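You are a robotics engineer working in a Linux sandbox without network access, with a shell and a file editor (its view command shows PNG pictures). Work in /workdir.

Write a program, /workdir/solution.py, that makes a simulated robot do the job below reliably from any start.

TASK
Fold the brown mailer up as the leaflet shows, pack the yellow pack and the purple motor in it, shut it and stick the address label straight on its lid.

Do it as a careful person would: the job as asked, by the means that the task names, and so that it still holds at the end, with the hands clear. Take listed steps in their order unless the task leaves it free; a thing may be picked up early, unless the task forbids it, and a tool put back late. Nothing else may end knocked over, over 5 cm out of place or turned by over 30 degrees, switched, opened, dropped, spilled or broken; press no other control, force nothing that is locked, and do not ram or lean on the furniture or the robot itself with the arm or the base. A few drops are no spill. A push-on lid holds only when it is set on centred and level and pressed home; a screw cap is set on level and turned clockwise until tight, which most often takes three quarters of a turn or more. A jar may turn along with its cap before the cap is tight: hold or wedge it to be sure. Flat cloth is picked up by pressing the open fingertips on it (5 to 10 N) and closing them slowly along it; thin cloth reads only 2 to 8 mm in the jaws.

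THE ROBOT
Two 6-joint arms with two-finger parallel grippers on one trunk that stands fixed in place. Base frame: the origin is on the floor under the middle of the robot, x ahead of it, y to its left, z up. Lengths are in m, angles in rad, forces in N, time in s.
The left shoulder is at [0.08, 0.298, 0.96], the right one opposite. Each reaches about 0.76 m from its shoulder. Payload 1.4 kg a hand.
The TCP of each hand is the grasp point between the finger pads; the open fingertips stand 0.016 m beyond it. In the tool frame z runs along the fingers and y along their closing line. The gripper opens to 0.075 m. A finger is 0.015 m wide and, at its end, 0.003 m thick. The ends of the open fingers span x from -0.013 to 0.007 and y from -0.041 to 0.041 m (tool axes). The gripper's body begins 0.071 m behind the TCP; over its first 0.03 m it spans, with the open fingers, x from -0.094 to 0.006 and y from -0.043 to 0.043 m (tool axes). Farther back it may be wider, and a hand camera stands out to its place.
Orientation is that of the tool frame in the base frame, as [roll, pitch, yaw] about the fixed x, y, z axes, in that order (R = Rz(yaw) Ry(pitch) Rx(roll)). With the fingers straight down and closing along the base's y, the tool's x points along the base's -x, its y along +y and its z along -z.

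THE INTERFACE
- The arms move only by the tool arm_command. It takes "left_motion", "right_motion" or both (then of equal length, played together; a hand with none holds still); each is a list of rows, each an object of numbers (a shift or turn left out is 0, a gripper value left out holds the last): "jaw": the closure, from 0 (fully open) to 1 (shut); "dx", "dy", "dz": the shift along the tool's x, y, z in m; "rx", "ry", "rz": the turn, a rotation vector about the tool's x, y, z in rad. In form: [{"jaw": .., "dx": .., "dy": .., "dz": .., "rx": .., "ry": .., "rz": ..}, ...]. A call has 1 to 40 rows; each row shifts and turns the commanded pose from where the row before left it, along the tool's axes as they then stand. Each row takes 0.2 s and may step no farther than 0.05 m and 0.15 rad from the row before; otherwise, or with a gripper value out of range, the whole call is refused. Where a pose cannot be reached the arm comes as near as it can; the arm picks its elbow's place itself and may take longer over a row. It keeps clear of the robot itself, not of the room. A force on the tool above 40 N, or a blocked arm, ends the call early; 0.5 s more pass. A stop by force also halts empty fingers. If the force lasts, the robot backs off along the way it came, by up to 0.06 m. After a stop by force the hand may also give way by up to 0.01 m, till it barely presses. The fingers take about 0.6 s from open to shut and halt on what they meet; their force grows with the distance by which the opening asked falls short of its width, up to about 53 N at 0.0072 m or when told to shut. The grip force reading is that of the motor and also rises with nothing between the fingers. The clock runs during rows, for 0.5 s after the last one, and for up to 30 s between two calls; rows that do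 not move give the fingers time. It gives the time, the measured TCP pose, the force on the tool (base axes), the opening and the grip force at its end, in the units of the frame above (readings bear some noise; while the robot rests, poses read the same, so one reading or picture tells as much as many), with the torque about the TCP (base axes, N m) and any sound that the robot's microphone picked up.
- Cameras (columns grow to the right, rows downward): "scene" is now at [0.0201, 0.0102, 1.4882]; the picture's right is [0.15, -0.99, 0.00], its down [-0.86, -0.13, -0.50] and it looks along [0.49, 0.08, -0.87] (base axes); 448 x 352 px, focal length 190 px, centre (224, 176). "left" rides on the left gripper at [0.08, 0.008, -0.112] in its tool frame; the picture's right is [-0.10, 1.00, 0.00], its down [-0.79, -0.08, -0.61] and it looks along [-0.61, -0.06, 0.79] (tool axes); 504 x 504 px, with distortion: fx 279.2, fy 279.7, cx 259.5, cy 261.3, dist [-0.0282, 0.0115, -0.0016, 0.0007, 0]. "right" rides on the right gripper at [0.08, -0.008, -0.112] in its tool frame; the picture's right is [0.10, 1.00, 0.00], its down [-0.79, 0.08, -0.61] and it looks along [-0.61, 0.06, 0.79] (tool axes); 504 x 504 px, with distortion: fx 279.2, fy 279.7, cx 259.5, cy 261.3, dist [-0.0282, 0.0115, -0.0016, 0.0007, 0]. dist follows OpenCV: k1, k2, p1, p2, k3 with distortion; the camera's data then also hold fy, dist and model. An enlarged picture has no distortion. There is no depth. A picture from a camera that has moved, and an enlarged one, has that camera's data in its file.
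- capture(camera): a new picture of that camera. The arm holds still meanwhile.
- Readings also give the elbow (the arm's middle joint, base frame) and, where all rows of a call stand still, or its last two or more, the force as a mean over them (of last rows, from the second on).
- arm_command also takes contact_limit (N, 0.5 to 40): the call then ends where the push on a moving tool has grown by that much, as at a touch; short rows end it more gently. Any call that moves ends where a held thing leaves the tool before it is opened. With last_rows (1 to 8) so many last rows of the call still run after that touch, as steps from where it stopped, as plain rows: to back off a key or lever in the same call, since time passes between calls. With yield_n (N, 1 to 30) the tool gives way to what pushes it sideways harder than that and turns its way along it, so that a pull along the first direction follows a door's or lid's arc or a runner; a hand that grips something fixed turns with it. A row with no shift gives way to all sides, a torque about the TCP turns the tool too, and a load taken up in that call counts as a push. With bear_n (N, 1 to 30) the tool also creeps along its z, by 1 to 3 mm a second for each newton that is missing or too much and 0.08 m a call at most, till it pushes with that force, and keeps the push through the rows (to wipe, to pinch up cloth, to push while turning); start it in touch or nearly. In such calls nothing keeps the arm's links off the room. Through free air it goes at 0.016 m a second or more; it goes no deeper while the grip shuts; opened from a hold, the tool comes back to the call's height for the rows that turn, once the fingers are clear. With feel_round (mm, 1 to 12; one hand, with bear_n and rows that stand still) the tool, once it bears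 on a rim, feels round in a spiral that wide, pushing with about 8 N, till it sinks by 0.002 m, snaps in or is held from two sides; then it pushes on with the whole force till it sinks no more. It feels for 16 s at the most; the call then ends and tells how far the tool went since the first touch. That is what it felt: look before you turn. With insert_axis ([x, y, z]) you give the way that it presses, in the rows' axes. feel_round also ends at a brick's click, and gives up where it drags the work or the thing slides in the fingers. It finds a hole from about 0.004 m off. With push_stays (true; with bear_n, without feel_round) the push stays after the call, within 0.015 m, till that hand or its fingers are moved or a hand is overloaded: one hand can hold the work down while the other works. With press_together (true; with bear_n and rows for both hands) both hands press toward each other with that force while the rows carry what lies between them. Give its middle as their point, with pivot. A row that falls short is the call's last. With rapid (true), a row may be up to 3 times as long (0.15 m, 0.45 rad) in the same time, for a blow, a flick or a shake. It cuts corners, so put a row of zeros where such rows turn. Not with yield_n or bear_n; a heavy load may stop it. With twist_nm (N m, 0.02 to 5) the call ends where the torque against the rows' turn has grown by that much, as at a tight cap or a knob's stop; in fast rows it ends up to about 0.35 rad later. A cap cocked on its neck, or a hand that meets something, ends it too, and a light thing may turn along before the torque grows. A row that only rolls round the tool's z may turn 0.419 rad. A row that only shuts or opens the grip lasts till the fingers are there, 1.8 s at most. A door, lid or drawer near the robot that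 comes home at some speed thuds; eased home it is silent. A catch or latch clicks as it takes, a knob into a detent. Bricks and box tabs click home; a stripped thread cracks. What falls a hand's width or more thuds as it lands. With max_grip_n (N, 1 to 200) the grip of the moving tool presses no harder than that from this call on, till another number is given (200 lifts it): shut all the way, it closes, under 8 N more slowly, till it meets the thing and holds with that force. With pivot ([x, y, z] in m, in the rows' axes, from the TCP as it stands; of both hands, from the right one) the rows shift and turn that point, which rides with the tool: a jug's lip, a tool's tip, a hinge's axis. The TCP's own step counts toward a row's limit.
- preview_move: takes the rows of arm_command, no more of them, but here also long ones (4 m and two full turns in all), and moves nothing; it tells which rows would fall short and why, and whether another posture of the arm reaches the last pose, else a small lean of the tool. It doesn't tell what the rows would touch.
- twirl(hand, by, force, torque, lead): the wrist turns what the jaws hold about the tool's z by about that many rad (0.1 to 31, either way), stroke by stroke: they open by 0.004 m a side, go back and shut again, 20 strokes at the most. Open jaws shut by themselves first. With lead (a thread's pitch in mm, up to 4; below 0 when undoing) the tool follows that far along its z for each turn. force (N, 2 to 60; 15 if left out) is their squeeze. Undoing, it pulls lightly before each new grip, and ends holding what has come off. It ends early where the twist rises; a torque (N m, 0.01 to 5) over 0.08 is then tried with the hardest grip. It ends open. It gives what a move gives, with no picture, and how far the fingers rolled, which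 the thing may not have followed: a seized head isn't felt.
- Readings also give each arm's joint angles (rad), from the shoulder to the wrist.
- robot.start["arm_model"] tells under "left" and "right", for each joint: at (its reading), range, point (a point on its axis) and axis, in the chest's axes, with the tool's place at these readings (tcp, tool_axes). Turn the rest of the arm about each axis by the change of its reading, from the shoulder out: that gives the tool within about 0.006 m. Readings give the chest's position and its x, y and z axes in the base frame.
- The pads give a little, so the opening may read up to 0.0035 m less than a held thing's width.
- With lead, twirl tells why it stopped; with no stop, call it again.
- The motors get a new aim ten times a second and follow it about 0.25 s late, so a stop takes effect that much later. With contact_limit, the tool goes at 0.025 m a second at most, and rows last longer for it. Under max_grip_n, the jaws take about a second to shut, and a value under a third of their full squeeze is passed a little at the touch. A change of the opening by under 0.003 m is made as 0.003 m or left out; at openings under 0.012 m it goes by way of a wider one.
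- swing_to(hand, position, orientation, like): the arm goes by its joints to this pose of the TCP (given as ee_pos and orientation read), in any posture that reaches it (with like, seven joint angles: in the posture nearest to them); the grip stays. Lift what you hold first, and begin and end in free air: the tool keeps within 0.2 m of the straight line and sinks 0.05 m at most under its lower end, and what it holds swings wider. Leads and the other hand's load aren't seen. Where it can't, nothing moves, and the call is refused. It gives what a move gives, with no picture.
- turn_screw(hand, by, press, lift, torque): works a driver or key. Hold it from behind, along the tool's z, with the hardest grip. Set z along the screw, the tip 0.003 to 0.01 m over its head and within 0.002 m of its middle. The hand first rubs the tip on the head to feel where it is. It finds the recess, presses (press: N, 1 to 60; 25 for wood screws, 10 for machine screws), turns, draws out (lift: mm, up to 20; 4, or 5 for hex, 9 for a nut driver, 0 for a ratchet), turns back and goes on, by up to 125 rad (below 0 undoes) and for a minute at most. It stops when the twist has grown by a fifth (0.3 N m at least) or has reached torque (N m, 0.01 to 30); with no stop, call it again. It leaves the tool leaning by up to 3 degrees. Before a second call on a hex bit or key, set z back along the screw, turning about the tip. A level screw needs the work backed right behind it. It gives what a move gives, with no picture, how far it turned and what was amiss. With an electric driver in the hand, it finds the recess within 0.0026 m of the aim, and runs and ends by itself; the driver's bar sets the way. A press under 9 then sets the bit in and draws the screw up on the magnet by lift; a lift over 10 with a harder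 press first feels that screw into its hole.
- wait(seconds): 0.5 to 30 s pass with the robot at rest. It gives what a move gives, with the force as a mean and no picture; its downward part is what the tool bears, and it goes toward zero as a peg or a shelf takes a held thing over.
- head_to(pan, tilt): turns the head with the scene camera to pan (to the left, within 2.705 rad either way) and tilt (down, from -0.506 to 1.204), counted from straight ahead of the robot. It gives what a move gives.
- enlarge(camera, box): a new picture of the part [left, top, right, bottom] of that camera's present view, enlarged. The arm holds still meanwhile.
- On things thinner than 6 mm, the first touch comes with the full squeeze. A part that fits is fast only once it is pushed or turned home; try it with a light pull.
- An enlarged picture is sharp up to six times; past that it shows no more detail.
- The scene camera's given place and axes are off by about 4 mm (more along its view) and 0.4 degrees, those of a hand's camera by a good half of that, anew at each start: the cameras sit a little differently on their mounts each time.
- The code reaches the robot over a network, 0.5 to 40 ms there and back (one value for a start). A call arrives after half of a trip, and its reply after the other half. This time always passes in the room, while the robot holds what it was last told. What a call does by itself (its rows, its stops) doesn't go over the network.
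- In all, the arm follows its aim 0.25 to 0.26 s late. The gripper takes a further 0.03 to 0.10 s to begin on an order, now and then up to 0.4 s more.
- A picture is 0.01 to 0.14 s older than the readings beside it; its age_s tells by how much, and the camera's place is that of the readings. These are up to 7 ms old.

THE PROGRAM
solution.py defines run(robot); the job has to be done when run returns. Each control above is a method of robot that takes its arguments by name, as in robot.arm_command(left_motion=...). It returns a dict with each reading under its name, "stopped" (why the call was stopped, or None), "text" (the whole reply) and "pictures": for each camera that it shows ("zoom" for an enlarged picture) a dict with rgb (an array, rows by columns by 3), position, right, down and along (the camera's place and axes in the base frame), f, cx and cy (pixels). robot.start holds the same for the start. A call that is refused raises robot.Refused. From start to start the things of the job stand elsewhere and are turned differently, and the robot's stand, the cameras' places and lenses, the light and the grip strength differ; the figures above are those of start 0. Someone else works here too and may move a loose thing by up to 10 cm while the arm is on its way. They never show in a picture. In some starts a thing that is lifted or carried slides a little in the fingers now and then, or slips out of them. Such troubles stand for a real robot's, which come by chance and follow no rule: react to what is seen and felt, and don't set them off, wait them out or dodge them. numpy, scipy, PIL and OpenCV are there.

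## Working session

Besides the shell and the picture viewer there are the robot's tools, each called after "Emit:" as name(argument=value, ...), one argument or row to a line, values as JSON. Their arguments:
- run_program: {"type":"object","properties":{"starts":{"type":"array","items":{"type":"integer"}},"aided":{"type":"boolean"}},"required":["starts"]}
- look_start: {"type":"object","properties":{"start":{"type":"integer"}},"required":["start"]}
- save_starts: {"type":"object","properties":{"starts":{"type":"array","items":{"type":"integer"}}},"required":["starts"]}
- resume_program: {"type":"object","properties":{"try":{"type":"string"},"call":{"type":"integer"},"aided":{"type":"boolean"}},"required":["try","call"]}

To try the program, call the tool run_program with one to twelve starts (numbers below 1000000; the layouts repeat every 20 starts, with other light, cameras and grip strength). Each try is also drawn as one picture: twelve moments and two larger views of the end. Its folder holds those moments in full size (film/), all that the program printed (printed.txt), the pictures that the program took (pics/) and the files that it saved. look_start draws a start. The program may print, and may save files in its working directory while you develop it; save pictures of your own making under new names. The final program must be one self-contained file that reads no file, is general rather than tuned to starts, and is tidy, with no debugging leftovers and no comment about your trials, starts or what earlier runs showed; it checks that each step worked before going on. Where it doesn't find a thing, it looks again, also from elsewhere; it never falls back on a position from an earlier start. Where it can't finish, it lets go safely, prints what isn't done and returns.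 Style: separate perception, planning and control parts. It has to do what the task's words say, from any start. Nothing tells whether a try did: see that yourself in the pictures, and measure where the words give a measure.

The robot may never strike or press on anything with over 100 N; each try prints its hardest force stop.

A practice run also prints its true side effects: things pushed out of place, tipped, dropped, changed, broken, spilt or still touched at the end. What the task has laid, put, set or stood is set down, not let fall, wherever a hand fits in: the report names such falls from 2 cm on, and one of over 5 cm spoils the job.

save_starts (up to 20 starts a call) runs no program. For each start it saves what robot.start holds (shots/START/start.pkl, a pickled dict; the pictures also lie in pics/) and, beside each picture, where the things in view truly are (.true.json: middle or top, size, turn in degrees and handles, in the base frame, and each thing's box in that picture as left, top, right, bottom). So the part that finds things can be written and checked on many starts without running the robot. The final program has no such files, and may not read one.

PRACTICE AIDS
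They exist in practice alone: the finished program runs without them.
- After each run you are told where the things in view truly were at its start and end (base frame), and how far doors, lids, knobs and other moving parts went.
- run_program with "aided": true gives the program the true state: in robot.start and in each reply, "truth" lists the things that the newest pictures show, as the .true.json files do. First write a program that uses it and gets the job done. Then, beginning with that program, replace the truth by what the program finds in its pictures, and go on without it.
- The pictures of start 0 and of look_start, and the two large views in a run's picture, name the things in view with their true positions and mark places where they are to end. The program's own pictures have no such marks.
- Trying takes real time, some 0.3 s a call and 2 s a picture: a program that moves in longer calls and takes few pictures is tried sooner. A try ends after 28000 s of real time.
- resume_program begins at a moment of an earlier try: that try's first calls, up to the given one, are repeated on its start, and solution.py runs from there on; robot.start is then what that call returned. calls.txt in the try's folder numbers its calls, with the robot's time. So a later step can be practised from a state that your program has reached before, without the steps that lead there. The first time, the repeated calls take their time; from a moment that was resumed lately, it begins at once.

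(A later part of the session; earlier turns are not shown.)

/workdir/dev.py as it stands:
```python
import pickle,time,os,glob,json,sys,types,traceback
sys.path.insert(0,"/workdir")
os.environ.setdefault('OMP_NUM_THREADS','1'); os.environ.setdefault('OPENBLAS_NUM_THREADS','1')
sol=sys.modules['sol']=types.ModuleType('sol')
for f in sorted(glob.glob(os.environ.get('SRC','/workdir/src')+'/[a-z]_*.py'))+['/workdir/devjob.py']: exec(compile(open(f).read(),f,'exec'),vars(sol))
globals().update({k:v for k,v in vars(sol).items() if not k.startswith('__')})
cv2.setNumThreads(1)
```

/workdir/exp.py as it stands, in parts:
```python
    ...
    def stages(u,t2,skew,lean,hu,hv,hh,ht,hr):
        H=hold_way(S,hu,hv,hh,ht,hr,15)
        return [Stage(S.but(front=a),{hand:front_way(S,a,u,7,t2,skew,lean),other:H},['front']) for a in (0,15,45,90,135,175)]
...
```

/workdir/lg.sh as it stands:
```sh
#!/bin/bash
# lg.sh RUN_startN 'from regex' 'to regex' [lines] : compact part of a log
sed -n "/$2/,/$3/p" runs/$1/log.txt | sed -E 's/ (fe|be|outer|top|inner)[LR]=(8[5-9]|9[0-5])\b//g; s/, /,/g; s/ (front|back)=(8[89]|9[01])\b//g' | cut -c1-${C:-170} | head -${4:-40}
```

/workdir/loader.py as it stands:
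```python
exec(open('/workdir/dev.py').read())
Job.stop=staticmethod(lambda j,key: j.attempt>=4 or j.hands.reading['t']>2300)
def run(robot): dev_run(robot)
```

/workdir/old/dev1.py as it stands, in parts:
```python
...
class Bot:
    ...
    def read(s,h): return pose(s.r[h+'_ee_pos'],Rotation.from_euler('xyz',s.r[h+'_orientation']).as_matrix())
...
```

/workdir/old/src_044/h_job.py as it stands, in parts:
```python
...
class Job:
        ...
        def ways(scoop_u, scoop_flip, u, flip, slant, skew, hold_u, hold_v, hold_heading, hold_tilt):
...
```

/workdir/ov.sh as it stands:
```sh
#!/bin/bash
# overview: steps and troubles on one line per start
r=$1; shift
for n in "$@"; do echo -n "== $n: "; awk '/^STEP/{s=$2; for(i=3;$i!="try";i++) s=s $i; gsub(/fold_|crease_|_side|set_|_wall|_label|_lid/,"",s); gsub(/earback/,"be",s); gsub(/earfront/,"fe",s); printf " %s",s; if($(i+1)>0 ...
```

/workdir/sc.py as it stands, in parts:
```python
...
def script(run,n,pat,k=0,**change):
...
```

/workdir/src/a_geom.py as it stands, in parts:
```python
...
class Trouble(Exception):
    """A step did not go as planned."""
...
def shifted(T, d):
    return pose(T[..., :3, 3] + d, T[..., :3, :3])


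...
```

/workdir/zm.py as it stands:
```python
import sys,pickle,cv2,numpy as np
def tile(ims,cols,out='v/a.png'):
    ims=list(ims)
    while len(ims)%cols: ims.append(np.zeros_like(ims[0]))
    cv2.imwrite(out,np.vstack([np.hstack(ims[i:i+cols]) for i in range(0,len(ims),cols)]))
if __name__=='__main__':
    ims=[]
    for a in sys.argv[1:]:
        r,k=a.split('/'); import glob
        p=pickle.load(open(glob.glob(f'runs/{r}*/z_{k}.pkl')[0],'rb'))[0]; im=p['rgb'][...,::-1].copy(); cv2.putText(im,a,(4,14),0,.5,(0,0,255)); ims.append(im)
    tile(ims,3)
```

```bash
cd /workdir && C=210 ./lg.sh 089_start52153 'STEP pack motor' 'STEP fold_wing' 70 | grep -v route; sed -n '/def move_item/,/the lid ----/p' src/i_steps.py
```

```text
STEP pack motor try 0 call 356 t=783
  close p357 packIN 34 10 92 (2 1 -1) motor 534 316 -20 (0 -1 1) feeder 456 -176 -90 (-0 3 0)
  plan move the motor left quarter=2.66 tilt=42.2 lean=-0.0959 turn=-177 about=0.599 room 9 cost 21 1s 
     1 c360 l o54 e[-4,1,-1] F[-2,0,0] | 462 84 -90.0
  confirm 0.03 p361
     2 c365 l o54 e[0,0,-1] F[1,0,0] | 462 84 -90.0
     3 c367 l o26 e[4,-1,1] F[1,0,3] | 462 84 -90.0
     4 c368 l o26 e[-7,-1,-9] F[1,0,-1] | 462 84 -90.0
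   TEXT 369 arm_command ['heard: thud','stopped in row 9 (left hand): the held thing left the tool; the commanded pose is now the measured one']
  TROUBLE Trouble stopped in row 9 (left hand): the held thing left the tool; the commanded pose is now the measured one
  look p377 471 80 -90.6 feL=98  | packIN 33 10 93 (2 1 -1) motor 441 192 -45 (5 -2 -14) feeder 456 -176 -90 (-0 3 0)
STEP pack motor try 1 call 378 t=806
  plan move the mailer left u=-0.0281 skew=0.284 flip=0.295 room 18 cost 2 2s 
     1 c381 l o36 e[2,-1,1] F[1,0,0] | 463 83 -90.0
     2 c383 l o2 e[1,0,-1] F[0,0,1] | 462 82 -91.0
     7 c384 l o2 e[-2,2,0] F[-2,1,-2] | 542 18 -90.0
     9 c385 l o36 e[0,1,-3] F[-1,1,0] | 542 19 -90.0
  TROUBLE Postponed 
  look p391 549 16 -90.5 feL=98  | packIN 33 9 94 (1 1 1) motor 447 195 -43 (7 -2 -6) feeder 456 -176 -90 (0 2 0)
STEP pack motor try 1 call 392 t=828
  close p393 packIN 33 9 94 (1 1 1) motor 446 195 -45 (6 -1 -9) feeder 456 -176 -90 (0 2 0)
  plan move the motor left quarter=3.39 tilt=42.9 lean=-1.99e-05 turn=180 about=0.147 room 7 cost 25 1s 
     1 c396 l o54 e[-4,-1,-1] F[-1,1,1] | 542 19 -90.0
  confirm 0.48 p397
     2 c400 l o54 e[4,-1,2] F[2,-2,2] | 542 19 -90.0
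     3 c402 l o26 e[2,-4,2] F[0,0,3] | 542 19 -90.0
     4 c403 l o26 e[-11,2,-12] F[1,-1,-2] | 542 19 -90.0
     6 c405 l o26 e[-4,5,-4] F[0,0,0] | 542 19 -90.0
     7 c407 l o26 e[-3,3,-3] F[-1,1,0] | 542 19 -90.0
     8 c411 l o26 e[1,-1,1] F[0,0,-1] | 542 19 -90.0
     9 c412 l o26 e[-1,2,2] F[0,0,1] | 542 19 -90.0
     10 c413 l o32 e[2,-2,4] F[-2,0,1] | 542 19 -90.0
     11 c414 l o32 e[2,-1,-1] F[1,0,-1] | 542 19 -90.0
     12 c415 l o32 e[2,-1,-1] F[1,0,0] | 542 19 -90.0
  look p417 549 16 -90.6 feL=98  | packIN 33 9 94 (1 1 0) motorIN -32 -26 -116 (-14 5 154) feeder 456 -176 -90 (-0 3 0)
STEP nudge motor try 0 call 418 t=859
  plan shift the motor right flip=0.17 tilt=40.8 room -5 cost 45 1s 
  TROUBLE NoRoom no room to shift the motor
  look p423 549 15 -90.5 feL=98  | packIN 33 9 94 (1 1 1) motorIN -33 -26 -116 (-14 5 154) feeder 456 -176 -90 (-0 3 0)
STEP nudge motor try 1 call 424 t=864
  plan shift the motor right flip=0.349 tilt=40.8 room -5 cost 45 1s 
  TROUBLE NoRoom no room to shift the motor
  look p429 549 15 -90.5 feL=98  | packIN 33 9 94 (1 1 1) motorIN -33 -26 -116 (-14 5 154) feeder 456 -176 -90 (0 3 0)
STEP nudge motor try 2 call 430 t=869
  plan shift the motor right flip=1 tilt=40.7 room -5 cost 45 1s 
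     1 c433 r o22 e[2,4,9] F[-1,-1,1] | 542 19 -90.0
     2 c434 r o22 e[5,6,10] F[1,1,6] | 542 19 -90.0
     3 c436 r o23 e[4,-5,-6] F[0,1,3] | 542 19 -90.0
     6 c437 r o22 e[0,-3,-6] F[0,0,-1] | 542 19 -90.0
  look p439 548 16 -90.4 feL=98  | packIN 33 9 94 (1 1 1) motorIN -20 -27 -58 (-12 -7 213) feeder 456 -176 -90 (0 3 0)
STEP fold_wing L try 0 call 440 t=886
    def move_item(self, name, goal, turns, inside):
        """Takes the pack or the motor and sets it down at a pose, turned by an angle out of a range."""
        scene, item = self.scene, ITEMS[name]
        start, rest = scene.blocks[name][0], scene.placed(name, None)

        def script_of(hand, quarter, tilt, lean, turn, about):
            every = 2 if inside else item["every"]
            quarter = np.floor(quarter / every) * every
            width = np.max(item["widths"][np.int32(quarter) % 2])

            def holding(frame, lean, spare):
                R = rot(vec(0, 0, quarter * np.pi / 2)) @ rot(vec(0, rad(tilt), 0)) @ rot(vec(rad(lean), 0, 0)) @ aim(0, 0, 0)
                w = way(frame, item["grip"], R, min(width + spare, FULL_OPENING), TIP - 0.005 * Z)
                spared = np.vstack([block_points(*block, 0.008) for block in rest.blocks.values()])
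                w.room = np.minimum(0.008 + 3 * hand_room(w.T, apply(frame, item["spared"]), width, False).min(-1),
                                    0.004 + hand_room(w.T, spared, w.opening, False).min(-1))
                return w

            end = goal @ pose(R=rot(vec(0, 0, rad(turn + item["alike"] * (about > 0)))))
            grip, held, put = holding(start, lean, 0.028), holding(start, 0 * lean, 0), holding(end, 0 * lean, 0.006)
            s = Script(hand, rest, anchored=True)
            s.add(grip.backed(0.06))
            s.via(grip.backed(0.05), pause=0, check=lambda: scene.holds(name) or self.confirm(hand, name, start))
            s.add(grip, step=0.012, settle=True)
            s.via(grip.opened(0), pause=0.5, grip=item["squeeze"], check=lambda: self.took(s, name, width))
            s.add(held.opened(0).moved(0.02 * Z), step=0.008, pause=0)
            s.anchored = not inside
            s.add(put.opened(0).moved((0.085 if inside else 0.02) * Z), free=True, load=(inv(held.T) @ start, SIZES[name]))
            if inside:
                s.via(put.opened(0).moved(0.08 * Z), pause=0, check=self.check_unmoved)
                s.via(put.opened(0).moved(0.048 * Z), step=0.012, pause=0, check=self.arrived(hand, 0.009, f"the {name} does not go in"))
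            s.via(put.opened(0).moved(0.007 * Z), step=0.012, settle=True)
            s.via(put.opened(0).pushing(-1.5 * Z), step=0.004, pause=0)
            s.add(put, pause=0)
            if inside and name == "pack":
                tips, u, v = apply(put.T, TIP), scene.box[:3, 0], scene.box[:3, 1]
                put = Way(turn_about(tips, -v * rad(15)) @ put.T, width + 0.01).moved(0.0185 * u + 0.002 * Z)
                s.add(put, step=0.006)
            s.add(put.moved(0.08 * Z), step=0.015, pause=0, grip=200)
            s.via(scene=scene.placed(name, goal @ pose(0.015 * (inside and name == "pack") * -Y)))
            s.add(holding(start, lean, 0), None, rest, step=None)
            return s

        script = self.plan("move the " + name, script_of, lambda hand: dict(
            quarter=(0, 3.99), tilt=(-58, 58), lean=(-22, 22), turn=turns, about=(-1, 1)),
            lambda lean, tilt, turn, **_: 5e-4 * abs(lean) + 3e-5 * abs(tilt) + 3e-5 * abs(turn), ["left"], False)
        try:
            self.perform(script)
        except Trouble:
            if self.hands.holds_something(script.hand):
                grip, _, lifted = (stage.ways[script.hand] for stage in script.stages[2:5])
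                self.hands.travel({script.hand: lifted}, rest, script.stages[5].load)
                self.hands.go(script.hand, lifted.moved(-0.02 * Z), grip, step=0.005)
            self.scene = scene
            raise

    def took(self, script, name, width):
        """Checks the grip on an item; where it is wider than was planned, so will the jaws open to let go."""
        self.gripped(script.hand, name)()
        for w in {stage.ways[script.hand] for stage in script.stages if stage.ways[script.hand].opening}:
            w.opening = min(w.opening + max(self.hands.opening(script.hand) - width, 0), FULL_OPENING)

    def nudge(self, name):
        """Sets the fingertips on an item that lies in the mailer and draws it to its place."""
        scene, item = self.scene, ITEMS[name]
        start = inv(scene.box) @ scene.blocks[name][0]
        goal = pose([item["span"].mean(), 0.002, start[2, 3]], rot(Z * np.copysign(np.pi / 2, yaw_of(start))))

        def script_of(hand, flip, tilt):
            on, there = (straddling(scene.box @ T @ pose(item["top"] - CARD / 2 * Z), 0, 0, 90 + 90 * np.sign(flip), tilt, 0.022) for T in (start, goal))
            s = Script(hand, scene.placed(name, None))
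            s.add(on.moved(0.07 * Z))
            s.add(on.moved(0.003 * Z), step=0.012, pause=0)
            s.via(on.pushing(-5 * Z), pause=0)
            s.add(there.pushing(2 * unit(scene.box[:3, :3] @ (goal - start)[:3, 3]) - 5 * Z), step=0.004, pause=0.5)
            s.via(there)
            s.add(there.moved(0.07 * Z))
            s.via(scene=scene.placed(name, scene.box @ goal))
            return s

        self.perform(self.plan("shift the " + name, script_of, lambda hand: dict(flip=(-1, 1), tilt=(-48, 48)),
                               lambda tilt, **_: 1e-4 * abs(tilt), movable=False))

    def park(self, name):
        """Sets an item down where the left hand reaches it well and it is in the way of nothing."""
        self.find_closely(name)
        scene, (low, high) = self.scene, np.sort(self.scene.board, 0)[[0, -1]]
        P = np.stack(np.meshgrid(*np.linspace(low, high, 60).T[:2], scene.floor + (SIZES[name][2] - CARD) / 2), -1).reshape(-1, 3)
        others = cdist(P, [T[:3, 3] for other, (T, _) in scene.blocks.items() if other != name]).min(1)
        reach = np.linalg.norm((P - self.arms["left"].base)[:, :2], axis=1)
        short = [0.17 - scene.off_mailer(P), 3 * (0.05 - scene.on_board(P)), 3 * (0.11 - others),
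                 2 * (np.abs(reach - 0.36) - 0.06), 2 * (TRUNK_FRONT + 0.21 - P[:, 0])]
        self.move_item(name, pose(P[np.argmin(np.maximum(short, 0).sum(0) - 0.02 * P[:, 1])], scene.box[:3, :3] @ rot(Z * rad(ITEMS[name]["seat"][2]))),
                       (-70, 70), False)

    def pack(self, name):
        """Brings the mailer to where it can be filled, shut and labelled, and puts an item in."""
        move = making_way(self.scene, name, (self.eyes.whole.T[:3, 3], self.arms["left"].base + 0.6 * Z), 0.055 + 0.025 * self.attempt)
        if move is not None and self.relocations[name, self.attempt] < 2:
            self.relocations[name, self.attempt] += 1
            with suppress(NoRoom):
                self.carry(move)
                raise Postponed
        self.find_closely(name)
        u, v, yaw = ITEMS[name]["seat"]
        try:
            self.move_item(name, self.scene.box @ pose([u, v, (CARD + SIZES[name][2]) / 2], rot(Z * rad(yaw))), ITEMS[name]["turns"], True)
        except NoRoom:
            self.let_go()
            self.clear_view()
            self.park(name)

    # ---- the lid ---------------------------------------------------------------------
```

```bash
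cd /workdir && cat pv.py | head -12 | cut -c1-200; python pv.py 089_start52153 357 361 393 397 417 439; grep -l "held thing left" runs/08[0-9]*/log.txt | while read f; do grep -H -A1 "TROUBLE.*held thing" $f | grep look | sed -E 's/ (fe|be|outer|top|inner)[LR]=[0-9]+//g' | cut -c6-220; done
```

```text
"""pv.py RUN_start n1 n2 ... : montage of saved pictures"""
import sys,pickle,cv2,numpy as np
from zm import tile
ims=[]
for n in sys.argv[2:]:
    p=pickle.load(open(f'runs/{sys.argv[1]}/p_{int(n):03d}.pkl','rb'))[0]; im=cv2.imdecode(p['rgb'],1)[...,::-1].copy(); im=cv2.resize(im,(448,352)); cv2.putText(im,n,(4,14),0,.5,(0,0,255)); ims.appen
tile(ims,min(3,len(ims)))
080_start7176/log.txt-  look p418 470 129 -90.0 front=84(!89) back=89 wingR=5  | packIN 39 10 92 (6 1 -2) motor 510 462 -95 (4 -3 -4) feeder 495 -144 -90 (-3 1 -1)
085_start30016/log.txt-  look p426 469 117 -90.0 front=88 back=89(!90)  | packIN 33 11 95 (1 1 -1) motor 432 355 -146 (2 -1 -2) feeder 484 -155 -90 (-3 1 -1)
086_start40245/log.txt-  look p397 471 24 -89.9 front=88 back=89  | pack 401 188 45 (2 -1 -2) motor 644 183 -150 (-2 -4 -1) feeder 493 -300 -89 (-3 2 1)
086_start40245/log.txt-  look p421 473 23 -91.5 front=88 back=89  | pack 386 191 53 (2 -1 -0) motor 646 183 -152 (-0 -3 -3) feeder 493 -300 -89 (-3 2 1)
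086_start40368/log.txt-  look p330 472 24 -89.8 front=89 back=89  | pack 501 327 37 (-4 -1 1) motor 358 374 162 (-3 -2 4) feeder 447 -290 -91 (1 2 -0)
086_start41100/log.txt-  look p324 474 22 -90.3 front=88 back=89  | pack 399 308 9 (3 -1 4) motor 442 416 135 (1 1 8) feeder 437 -256 -90 (1 2 -0)
086_start41100/log.txt-  look p347 475 22 -90.3 front=88 back=89  | pack 403 129 7 (1 1 5) motor 443 417 128 (1 1 1) feeder 437 -256 -90 (1 2 -0)
089_start52087/log.txt-  look p357 471 21 -89.3 front=89 back=90 lid=6 tuck=-18 wingL=-16 wingR=-10  | pack 648 197 40 (-5 -2 3) motor 401 326 -21 (3 -0 -0) feeder 494 -250 -91 (0 1 -1)
089_start52153/log.txt-  look p377 471 80 -90.6 front=89 back=90  | packIN 33 10 93 (2 1 -1) motor 441 192 -45 (5 -2 -14) feeder 456 -176 -90 (-0 3 0)
```

View /workdir/v/a.png

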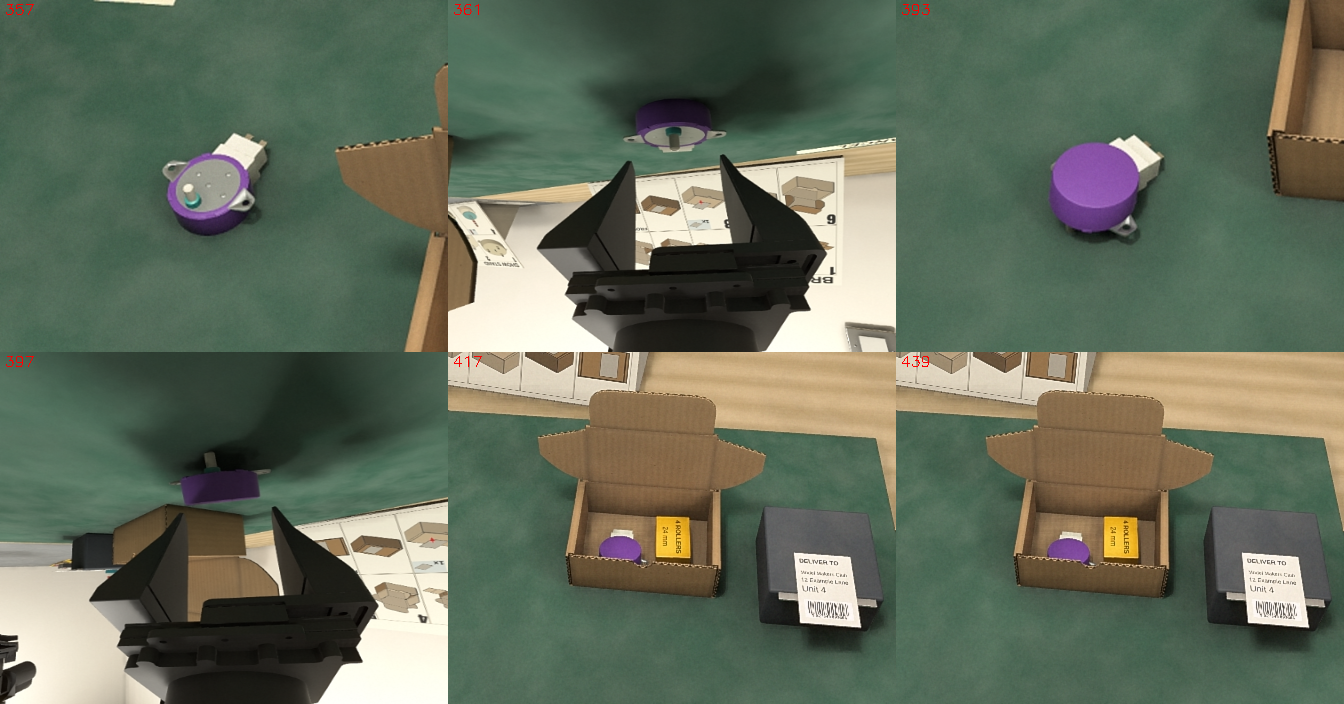

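```bash
cd /workdir && cat > solution.py <<'EOF'
exec(open('/workdir/loader.py').read())
Job.stop=staticmethod(lambda j,key: j.attempt>=4 or key[0]=='fold_ear')
EOF
```

```text
(no output)
```

Emit:
resume_program(
  try="089_start52022",
  call=107,
  aided=true,
)

```text
start 52022: the program ran to its end; ended at 436 s after 76 calls; force stops 0; side effects: none; picture: runs/090_start52022/film.png
truly, at the start (base frame, m): brown mailer middle [0.484, 0.034, 0.75], turned 43.0 degrees; yellow pack middle [0.574, 0.303, 0.762], turned -67.0 degrees; brown mailer inside top [0.481, 0.037, 0.752], turned 43.0 degrees; purple motor middle [0.33, 0.331, 0.767], turned 87.0 degrees; address label middle [0.416, -0.242, 0.824], turned -90.0 degrees; brown mailer left inner wall middle [0.347, -0.094, 0.75], turned to -0.0 degrees (shut 90.0, open 0.0); brown mailer left wall top middle [0.373, -0.07, 0.75], turned to -0.0 degrees (shut 90.0, open 0.0); brown mailer left back ear middle [0.352, 0.024, 0.75], turned to 0.0 degrees (shut 90.0, open 0.0); brown mailer left outer wall middle [0.399, -0.045, 0.75], turned to -0.0 degrees (shut 90.0, open 0.0); brown mailer left lid wing middle [0.3, 0.09, 0.75], turned to 0.0 degrees (shut 90.0, open 0.0); brown mailer left front ear middle [0.465, -0.096, 0.75], turned to -0.0 degrees (shut 90.0, open 0.0); brown mailer back wall middle [0.426, 0.095, 0.75], turned to -0.0 degrees (shut 90.0, open 0.0); brown mailer lid middle [0.37, 0.156, 0.75], turned to -0.0 degrees (shut 90.0, open 0.0); label feeder middle [0.459, -0.242, 0.786], turned -90.0 degrees; parcel board middle [0.487, 0.073, 0.744], turned -90.0 degrees; brown mailer tuck flap middle [0.316, 0.213, 0.75], turned to -0.0 degrees (shut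 90.0, open 0.0)
truly, at the end (base frame, m): brown mailer middle [0.407, -0.031, 0.75], turned -32.0 degrees; yellow pack middle [0.574, 0.303, 0.762], turned -67.0 degrees; brown mailer inside top [0.409, -0.027, 0.752], turned -32.0 degrees; purple motor middle [0.33, 0.331, 0.767], turned 87.0 degrees; address label middle [0.416, -0.242, 0.824], turned -90.0 degrees; label feeder middle [0.459, -0.242, 0.786], turned -90.0 degrees; model lighthouse middle [0.59, -0.71, 0.866], turned -90.0 degrees; teal platter middle [0.59, -0.71, 0.814], turned -90.0 degrees; brown mailer right front ear middle [0.463, -0.135, 0.78], turned to -1.0 degrees (shut 90.0, open 0.0)
truly, parts that move: brown mailer left inner wall turns from 90 (shut) to 0 (open) degrees: -0 at the start, -0 to -0 on the way, -0 at the end; brown mailer left wall top turns from 90 (shut) to 0 (open) degrees: -0 at the start, -0 to -0 on the way, 0 at the end; brown mailer left back ear turns from 90 (shut) to 0 (open) degrees: 0 at the start, -30.8 to 0.6 on the way, -15 at the end; brown mailer left outer wall turns from 90 (shut) to 0 (open) degrees: -0 at the start, -0.1 to 0.8 on the way, 0.2 at the end; brown mailer left lid wing turns from 90 (shut) to 0 (open) degrees: 0 at the start, 0 to 0.5 on the way, 0.1 at the end; brown mailer left front ear turns from 90 (shut) to 0 (open) degrees: -0 at the start, -14 to -0 on the way, -1 at the end; brown mailer back wall turns from 90 (shut) to 0 (open) degrees: -0 at the start, -0 to 149.1 on the way, 64.5 at the end; brown mailer lid turns from 90 (shut) to 0 (open) degrees: -0 at the start, -0 to 16.8 on the way, 3.5 at the end
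STOP ('fold_ear', ('back', 'L'))
```

```bash
cd /workdir; ./ov.sh 090 52022; C=190 ./lg.sh 090_start52022 'STEP begin' 'STEP crease_back' 24 | grep -v route; grep -A14 'STEP fold_wing L try 1' runs/089_start52087/log.txt | grep 'look\| 11 c' | head -2 | cut -c1-200;  grep -B1 -A9 'STEP fold_wing R try 1' runs/089_start51004/log.txt | grep 'look\| 11 c' | sed -E 's/ (fe|be|outer|top|inner)[LR]=[0-9]+//g'| cut -c1-200; for s in 51004 52217 52045; do C=200 ./lg.sh 089_start$s 'STEP pack pack' 'STEP fold_wing' 90 | grep 'STEP\|plan\|TROUB\|confirm\|look' | cut -c1-150; done
```

```text
== 52022:  begin#1@107 front#1@123 back[no room to fold the back wall] back#1@138~ back#1@152 back68 beL => STOP ('fold_ear', ('back', 'L')) t=435 cpu=75
STEP begin try 1 call 107 t=207
  plan raise the front wall right scoop_u=-0.062 tilt=8.5 u=-0.062 flip=0.472 skew=-15.7 hold_u=-0.062 hold_v=0.0916 hold_heading=412 hold_tilt=-27.9 room 19 cost 8 4s 
     3 c110 r o59 e[-1,0,3] F[0,-1,0] l o60 e[1,1,-1] F[0,0,20] | 487 34 6.0 tip=19 front=84 back=18
     4 c111 r o59 e[-1,1,4] F[0,1,0] l o60 e[1,1,-1] F[-1,1,20] | 487 34 6.0 tip=19 front=84 back=18
     5 c113 r o3 e[-1,-1,2] F[0,-1,2] l o60 e[1,1,-1] F[0,1,20] | 487 35 6.0 tip=18 front=82 back=18
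     7 c115 r o3 e[-3,-6,-1] F[0,-3,-1] l o60 e[1,1,-1] F[-1,0,20] | 486 35 6.0 tip=72 front=23 back=72
     10 c116 r o3 e[-2,-7,-4] F[1,1,0] l o60 e[-3,-2,-4] F[0,0,-1] | 485 42 6.0 tip=45 front=34 back=41
     15 c119 r o3 e[-1,0,2] F[0,-1,2] l o20 e[1,1,-2] F[0,1,1] | 489 36 6.0 front=93 back=34
     18 c120 r o50 e[1,-1,0] F[2,1,0] l o20 e[1,1,-2] F[0,0,1] | 488 37 6.0 front=60 back=34
  look p122 480 46 6.0 front=59 back=38 outerR=5  | pack 565 310 108 (-1 -2 -6) motor 325 339 91 (3 0 4) feeder 443 -232 -90 (0 2 -0)
STEP crease_front try 1 call 123 t=247
  plan fold the front wall right u=0.0393 follow=0 hold_u=0.000451 hold_v=0.0393 heading=80.5 tilt=47.2 roll=-176 hold_heading=433 hold_tilt=-0.775 room 14 cost 14 6s 
     3 c126 r o0 e[-1,-1,2] F[1,-1,1] l o39 e[-2,2,-1] F[-1,0,21] | 488 37 6.0 front=60 back=34
     10 c128 r o0 e[-4,1,2] F[0,-5,7] l o39 e[-2,2,-1] F[-1,2,22] | 488 37 6.0 front=142 back=34 feL=-14 feR=-14
     17 c129 r o0 e[-1,0,-4] F[1,0,-1] l o40 e[-1,1,-4] F[-3,1,0] | 488 37 6.0 front=84 back=34
  look p131 480 47 6.0 front=82 back=39 outerL=4 outerR=6  | pack 565 310 108 (-1 -2 -6) motor 325 339 88 (3 1 0) feeder 443 -232 -90 (-0 2 -0)
STEP crease_back try 0 call 132 t=286
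  plan fold the wingL left hold_u=0.0281 hold_skew=13.8 hold_flip=-0.778 heading=35.1 tilt=17.1 roll=-20.8 last_heading=43.5 last_tilt=60.1 last_roll=-17.5 turn_at=110 v=0.162 room 11 cost 8 5s 
  plan fold the wingL left hold_u=0.028 hold_skew=13.8 hold_flip=-0.806 heading=42.2 tilt=24.5 roll=-11.5 last_heading=44.4 last_tilt=59 last_roll=-14.6 turn_at=105 v=0.162 room 11 cost 7 7s ELSEWHERE
  look p413 470 146 -89.6 front=89 back=90(!90) wingL=99 wingR=56  | packIN 36 8 92 (1 2 1) motorIN -25 4 -90 (-0 2 -0) feeder 387 -125 -90 (3 2 1)
     11 c422 r o0 e[11, -4, 13] F[-2, -1, 1] l o2 e[-1, 1, -1] F[-1, 0, 13] | 472 153 -89.0 front=91 back=88 lid=-7 wingR=158
  look p425 470 147 -89.4 front=89 back=90 lid=2(!-1)(!90) wingL=100 wingR=85  | packIN 36 8 92 (2 1 0) motorIN -24 4 -92 (-0 2 -2) feeder 387 -125 -91 (3 2 -0)
STEP pack pack try 0 call 300 t=656
  plan move the mailer left u=0.028 skew=-4.25e-05 flip=0.266 room 19 cost 1 2s 
  TROUBLE Postponed 
  look p313 469 143 -90.6 feL=99(!90)  | pack 527 502 70 (-5 -2 3) motor 263 402 132 (-1 0 3) feeder 387 -126 -92 (3 1 -1)
STEP pack pack try 0 call 314 t=677
  plan move the pack left quarter=2.92 tilt=33.7 lean=-0.00016 turn=0 about=-0.613 room 6 cost 15 2s 
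  confirm 0.08 p319
  look p338 469 143 -90.7 feL=99(!90)  | packIN 35 10 91 (4 2 -0) motor 263 402 132 (-1 0 3) feeder 387 -125 -90 (3 2 1)
STEP pack motor try 0 call 339 t=710
  plan move the motor left quarter=3.14 tilt=35.2 lean=3.11 turn=180 about=0.0352 room -4 cost 110 1s 
  plan move the motor left quarter=2.61 tilt=24.2 lean=-4 turn=-36.9 about=0.28 room 14 cost 8 1s 
  confirm 0.08 p349
  look p364 469 143 -90.7 feL=99(!90)  | packIN 35 10 92 (4 2 1) motor 383 549 142 (-4 -1 1) feeder 387 -125 -91 (3 2 -0)
STEP pack motor try 1 call 365 t=742
  plan move the motor left quarter=0.625 tilt=24.6 lean=0.0811 turn=0.115 about=-1 room 6 cost 13 1s 
  confirm 0.15 p370
  look p389 469 143 -90.7 feL=99(!90)  | packIN 35 11 91 (5 2 -0) motorIN -26 5 -91 (0 1 -1) feeder 387 -125 -90 (3 2 1)
STEP fold_wing L try 0 call 390 t=770
STEP pack pack try 0 call 346 t=752
  plan move the mailer right u=0.028 skew=0.00165 flip=-0.24 room 19 cost 1 1s 
  TROUBLE Postponed 
  look p359 472 -3 -90.2 feR=96 beR=81  | pack 675 186 70 (-1 -2 1) motor 426 312 130 (2 -0 -0) feeder 495 -370 -93 (-2 -0 -3)
STEP pack pack try 0 call 360 t=772
  plan move the pack left quarter=2.65 tilt=42.6 lean=22 turn=0 about=-0.478 room -598 cost 591171 1s 
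  plan move the pack left quarter=1.6 tilt=40.9 lean=0.000874 turn=-24.3 about=0.361 room 18 cost 2 1s 
  confirm 1.00 p370
  TROUBLE Postponed the pack has been moved
  look p376 471 -3 -90.2 feR=96 beR=81  | pack 704 260 74 (-2 -3 5) motor 426 314 135 (2 1 5) feeder 495 -370 -93 (-2 -0 -3)
STEP pack pack try 0 call 377 t=789
  plan move the pack left quarter=2.44 tilt=58 lean=22 turn=0 about=-0.685 room -544 cost 450639 1s 
  plan move the pack left quarter=1.22 tilt=46.9 lean=2.48e-05 turn=-23.7 about=0.639 room 18 cost 2 1s 
  confirm 0.08 p387
  look p403 471 -3 -90.3 feR=96(!89) beR=81  | pack 386 212 154 (4 -2 -3) motor 426 313 138 (3 1 7) feeder 495 -370 -93 (-2 -0 -3)
STEP pack pack try 1 call 404 t=823
  plan move the pack left quarter=0.901 tilt=33.4 lean=0.00185 turn=0 about=0.741 room 6 cost 13 1s 
  confirm 0.05 p409
  look p428 471 -3 -90.4 feR=96(!89) beR=81  | packIN 33 -3 87 (0 -0 0) motor 425 312 129 (1 -0 -1) feeder 495 -370 -93 (-2 -0 -3)
STEP pack motor try 0 call 429 t=854
  plan move the motor left quarter=0.845 tilt=23.4 lean=0.0147 turn=0.00378 about=0.818 room 7 cost 10 1s 
  confirm 0.11 p434
  look p453 471 -3 -90.3 feR=96(!89) beR=81  | packIN 33 -3 87 (0 -0 0) motorIN -24 3 -90 (1 -1 -0) feeder 495 -370 -93 (-2 -0 -3)
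STEP fold_wing L try 0 call 454 t=884
STEP pack pack try 0 call 310 t=672
  plan move the mailer left u=0.028 skew=2.16e-08 flip=1 room 19 cost 4 2s 
  TROUBLE Postponed 
  look p323 471 22 -89.7 beR=80  | pack 436 325 65 (2 -3 2) motor 644 184 -151 (-2 -4 -2) feeder 495 -299 -89 (-3 2 0)
STEP pack pack try 0 call 324 t=695
  plan move the pack left quarter=3.99 tilt=33.6 lean=0.00394 turn=0 about=-0.158 room 6 cost 13 1s 
  confirm 0.10 p329
  look p348 471 22 -89.8 beR=80  | packIN 35 10 95 (2 1 0) motor 645 184 -151 (-1 -4 -2) feeder 495 -299 -89 (-3 2 0)
STEP pack motor try 0 call 349 t=727
  plan move the mailer left u=0.028 skew=2.16e-08 flip=1 room 19 cost 1 1s 
  TROUBLE Postponed 
  look p362 451 2 -90.1 beR=80  | packIN 35 11 94 (1 0 -1) motor 645 185 -151 (-1 -3 -2) feeder 495 -299 -89 (-3 2 0)
STEP pack motor try 0 call 363 t=752
  plan move the motor left quarter=0 tilt=43 lean=20.3 turn=-16.1 about=-0.265 room -7 cost 71 1s 
  plan move the motor left quarter=0.894 tilt=44.1 lean=20.4 turn=-24.8 about=-0.87 room 7 cost 24 1s 
  confirm 0.38 p373
  look p391 451 2 -90.2 beR=80  | packIN 35 11 94 (1 0 -1) motor 390 375 160 (2 -1 3) feeder 495 -299 -89 (-3 2 0)
STEP pack motor try 1 call 392 t=784
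  plan move the motor left quarter=1.24 tilt=23.6 lean=0.00442 turn=-0.00137 about=-1 room 7 cost 9 1s 
  confirm 1.00 p397
  TROUBLE Postponed the motor has been moved
  look p403 451 2 -90.1 beR=80  | packIN 35 11 94 (1 0 -1) motor 437 311 160 (2 -1 6) feeder 495 -299 -89 (-3 2 -0)
STEP pack motor try 1 call 404 t=794
  plan move the motor left quarter=1.1 tilt=23.7 lean=-0.000285 turn=-0.00163 about=-0.793 room 7 cost 9 1s 
  confirm 0.11 p409
  look p429 451 2 -90.1 beR=80  | packIN 35 11 94 (2 0 -1) motorIN -26 4 -90 (1 1 0) feeder 495 -299 -89 (-2 2 0)
STEP fold_wing L try 0 call 430 t=825
```

```bash
cd /workdir && rm -rf src_v8 && cp -r src src_v8 && cat > solution.py <<'EOF'
exec(open('/workdir/loader.py').read())
_shut=Job.shut_lid
def mode(s): return int(s.scene.floor*1e7)%4
def fail(): raise Trouble('forced abort')
def shut_lid(s):
    Job.trace=('shut_lid','open_lid') if mode(s)<2 else ()
    if mode(s)<2 and s.attempt==0:
        _perform=s.perform
        def perform(script):
            if len(script.stages)>12:
                if mode(s)==0:
                    for st in script.stages[5:8]: w=st.ways[script.hand]; w.opening=w.opening+0.024; w.T=shifted(w.T,-0.012*s.scene.box[:3,1])
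                else: script.stages[6].check=fail
                log('  FORCED',mode(s))
            _perform(script)
        s.perform=perform
    try: _shut(s)
    finally: vars(s).pop('perform',None)
Job.shut_lid=shut_lid
EOF
```

```text
(no output)
```

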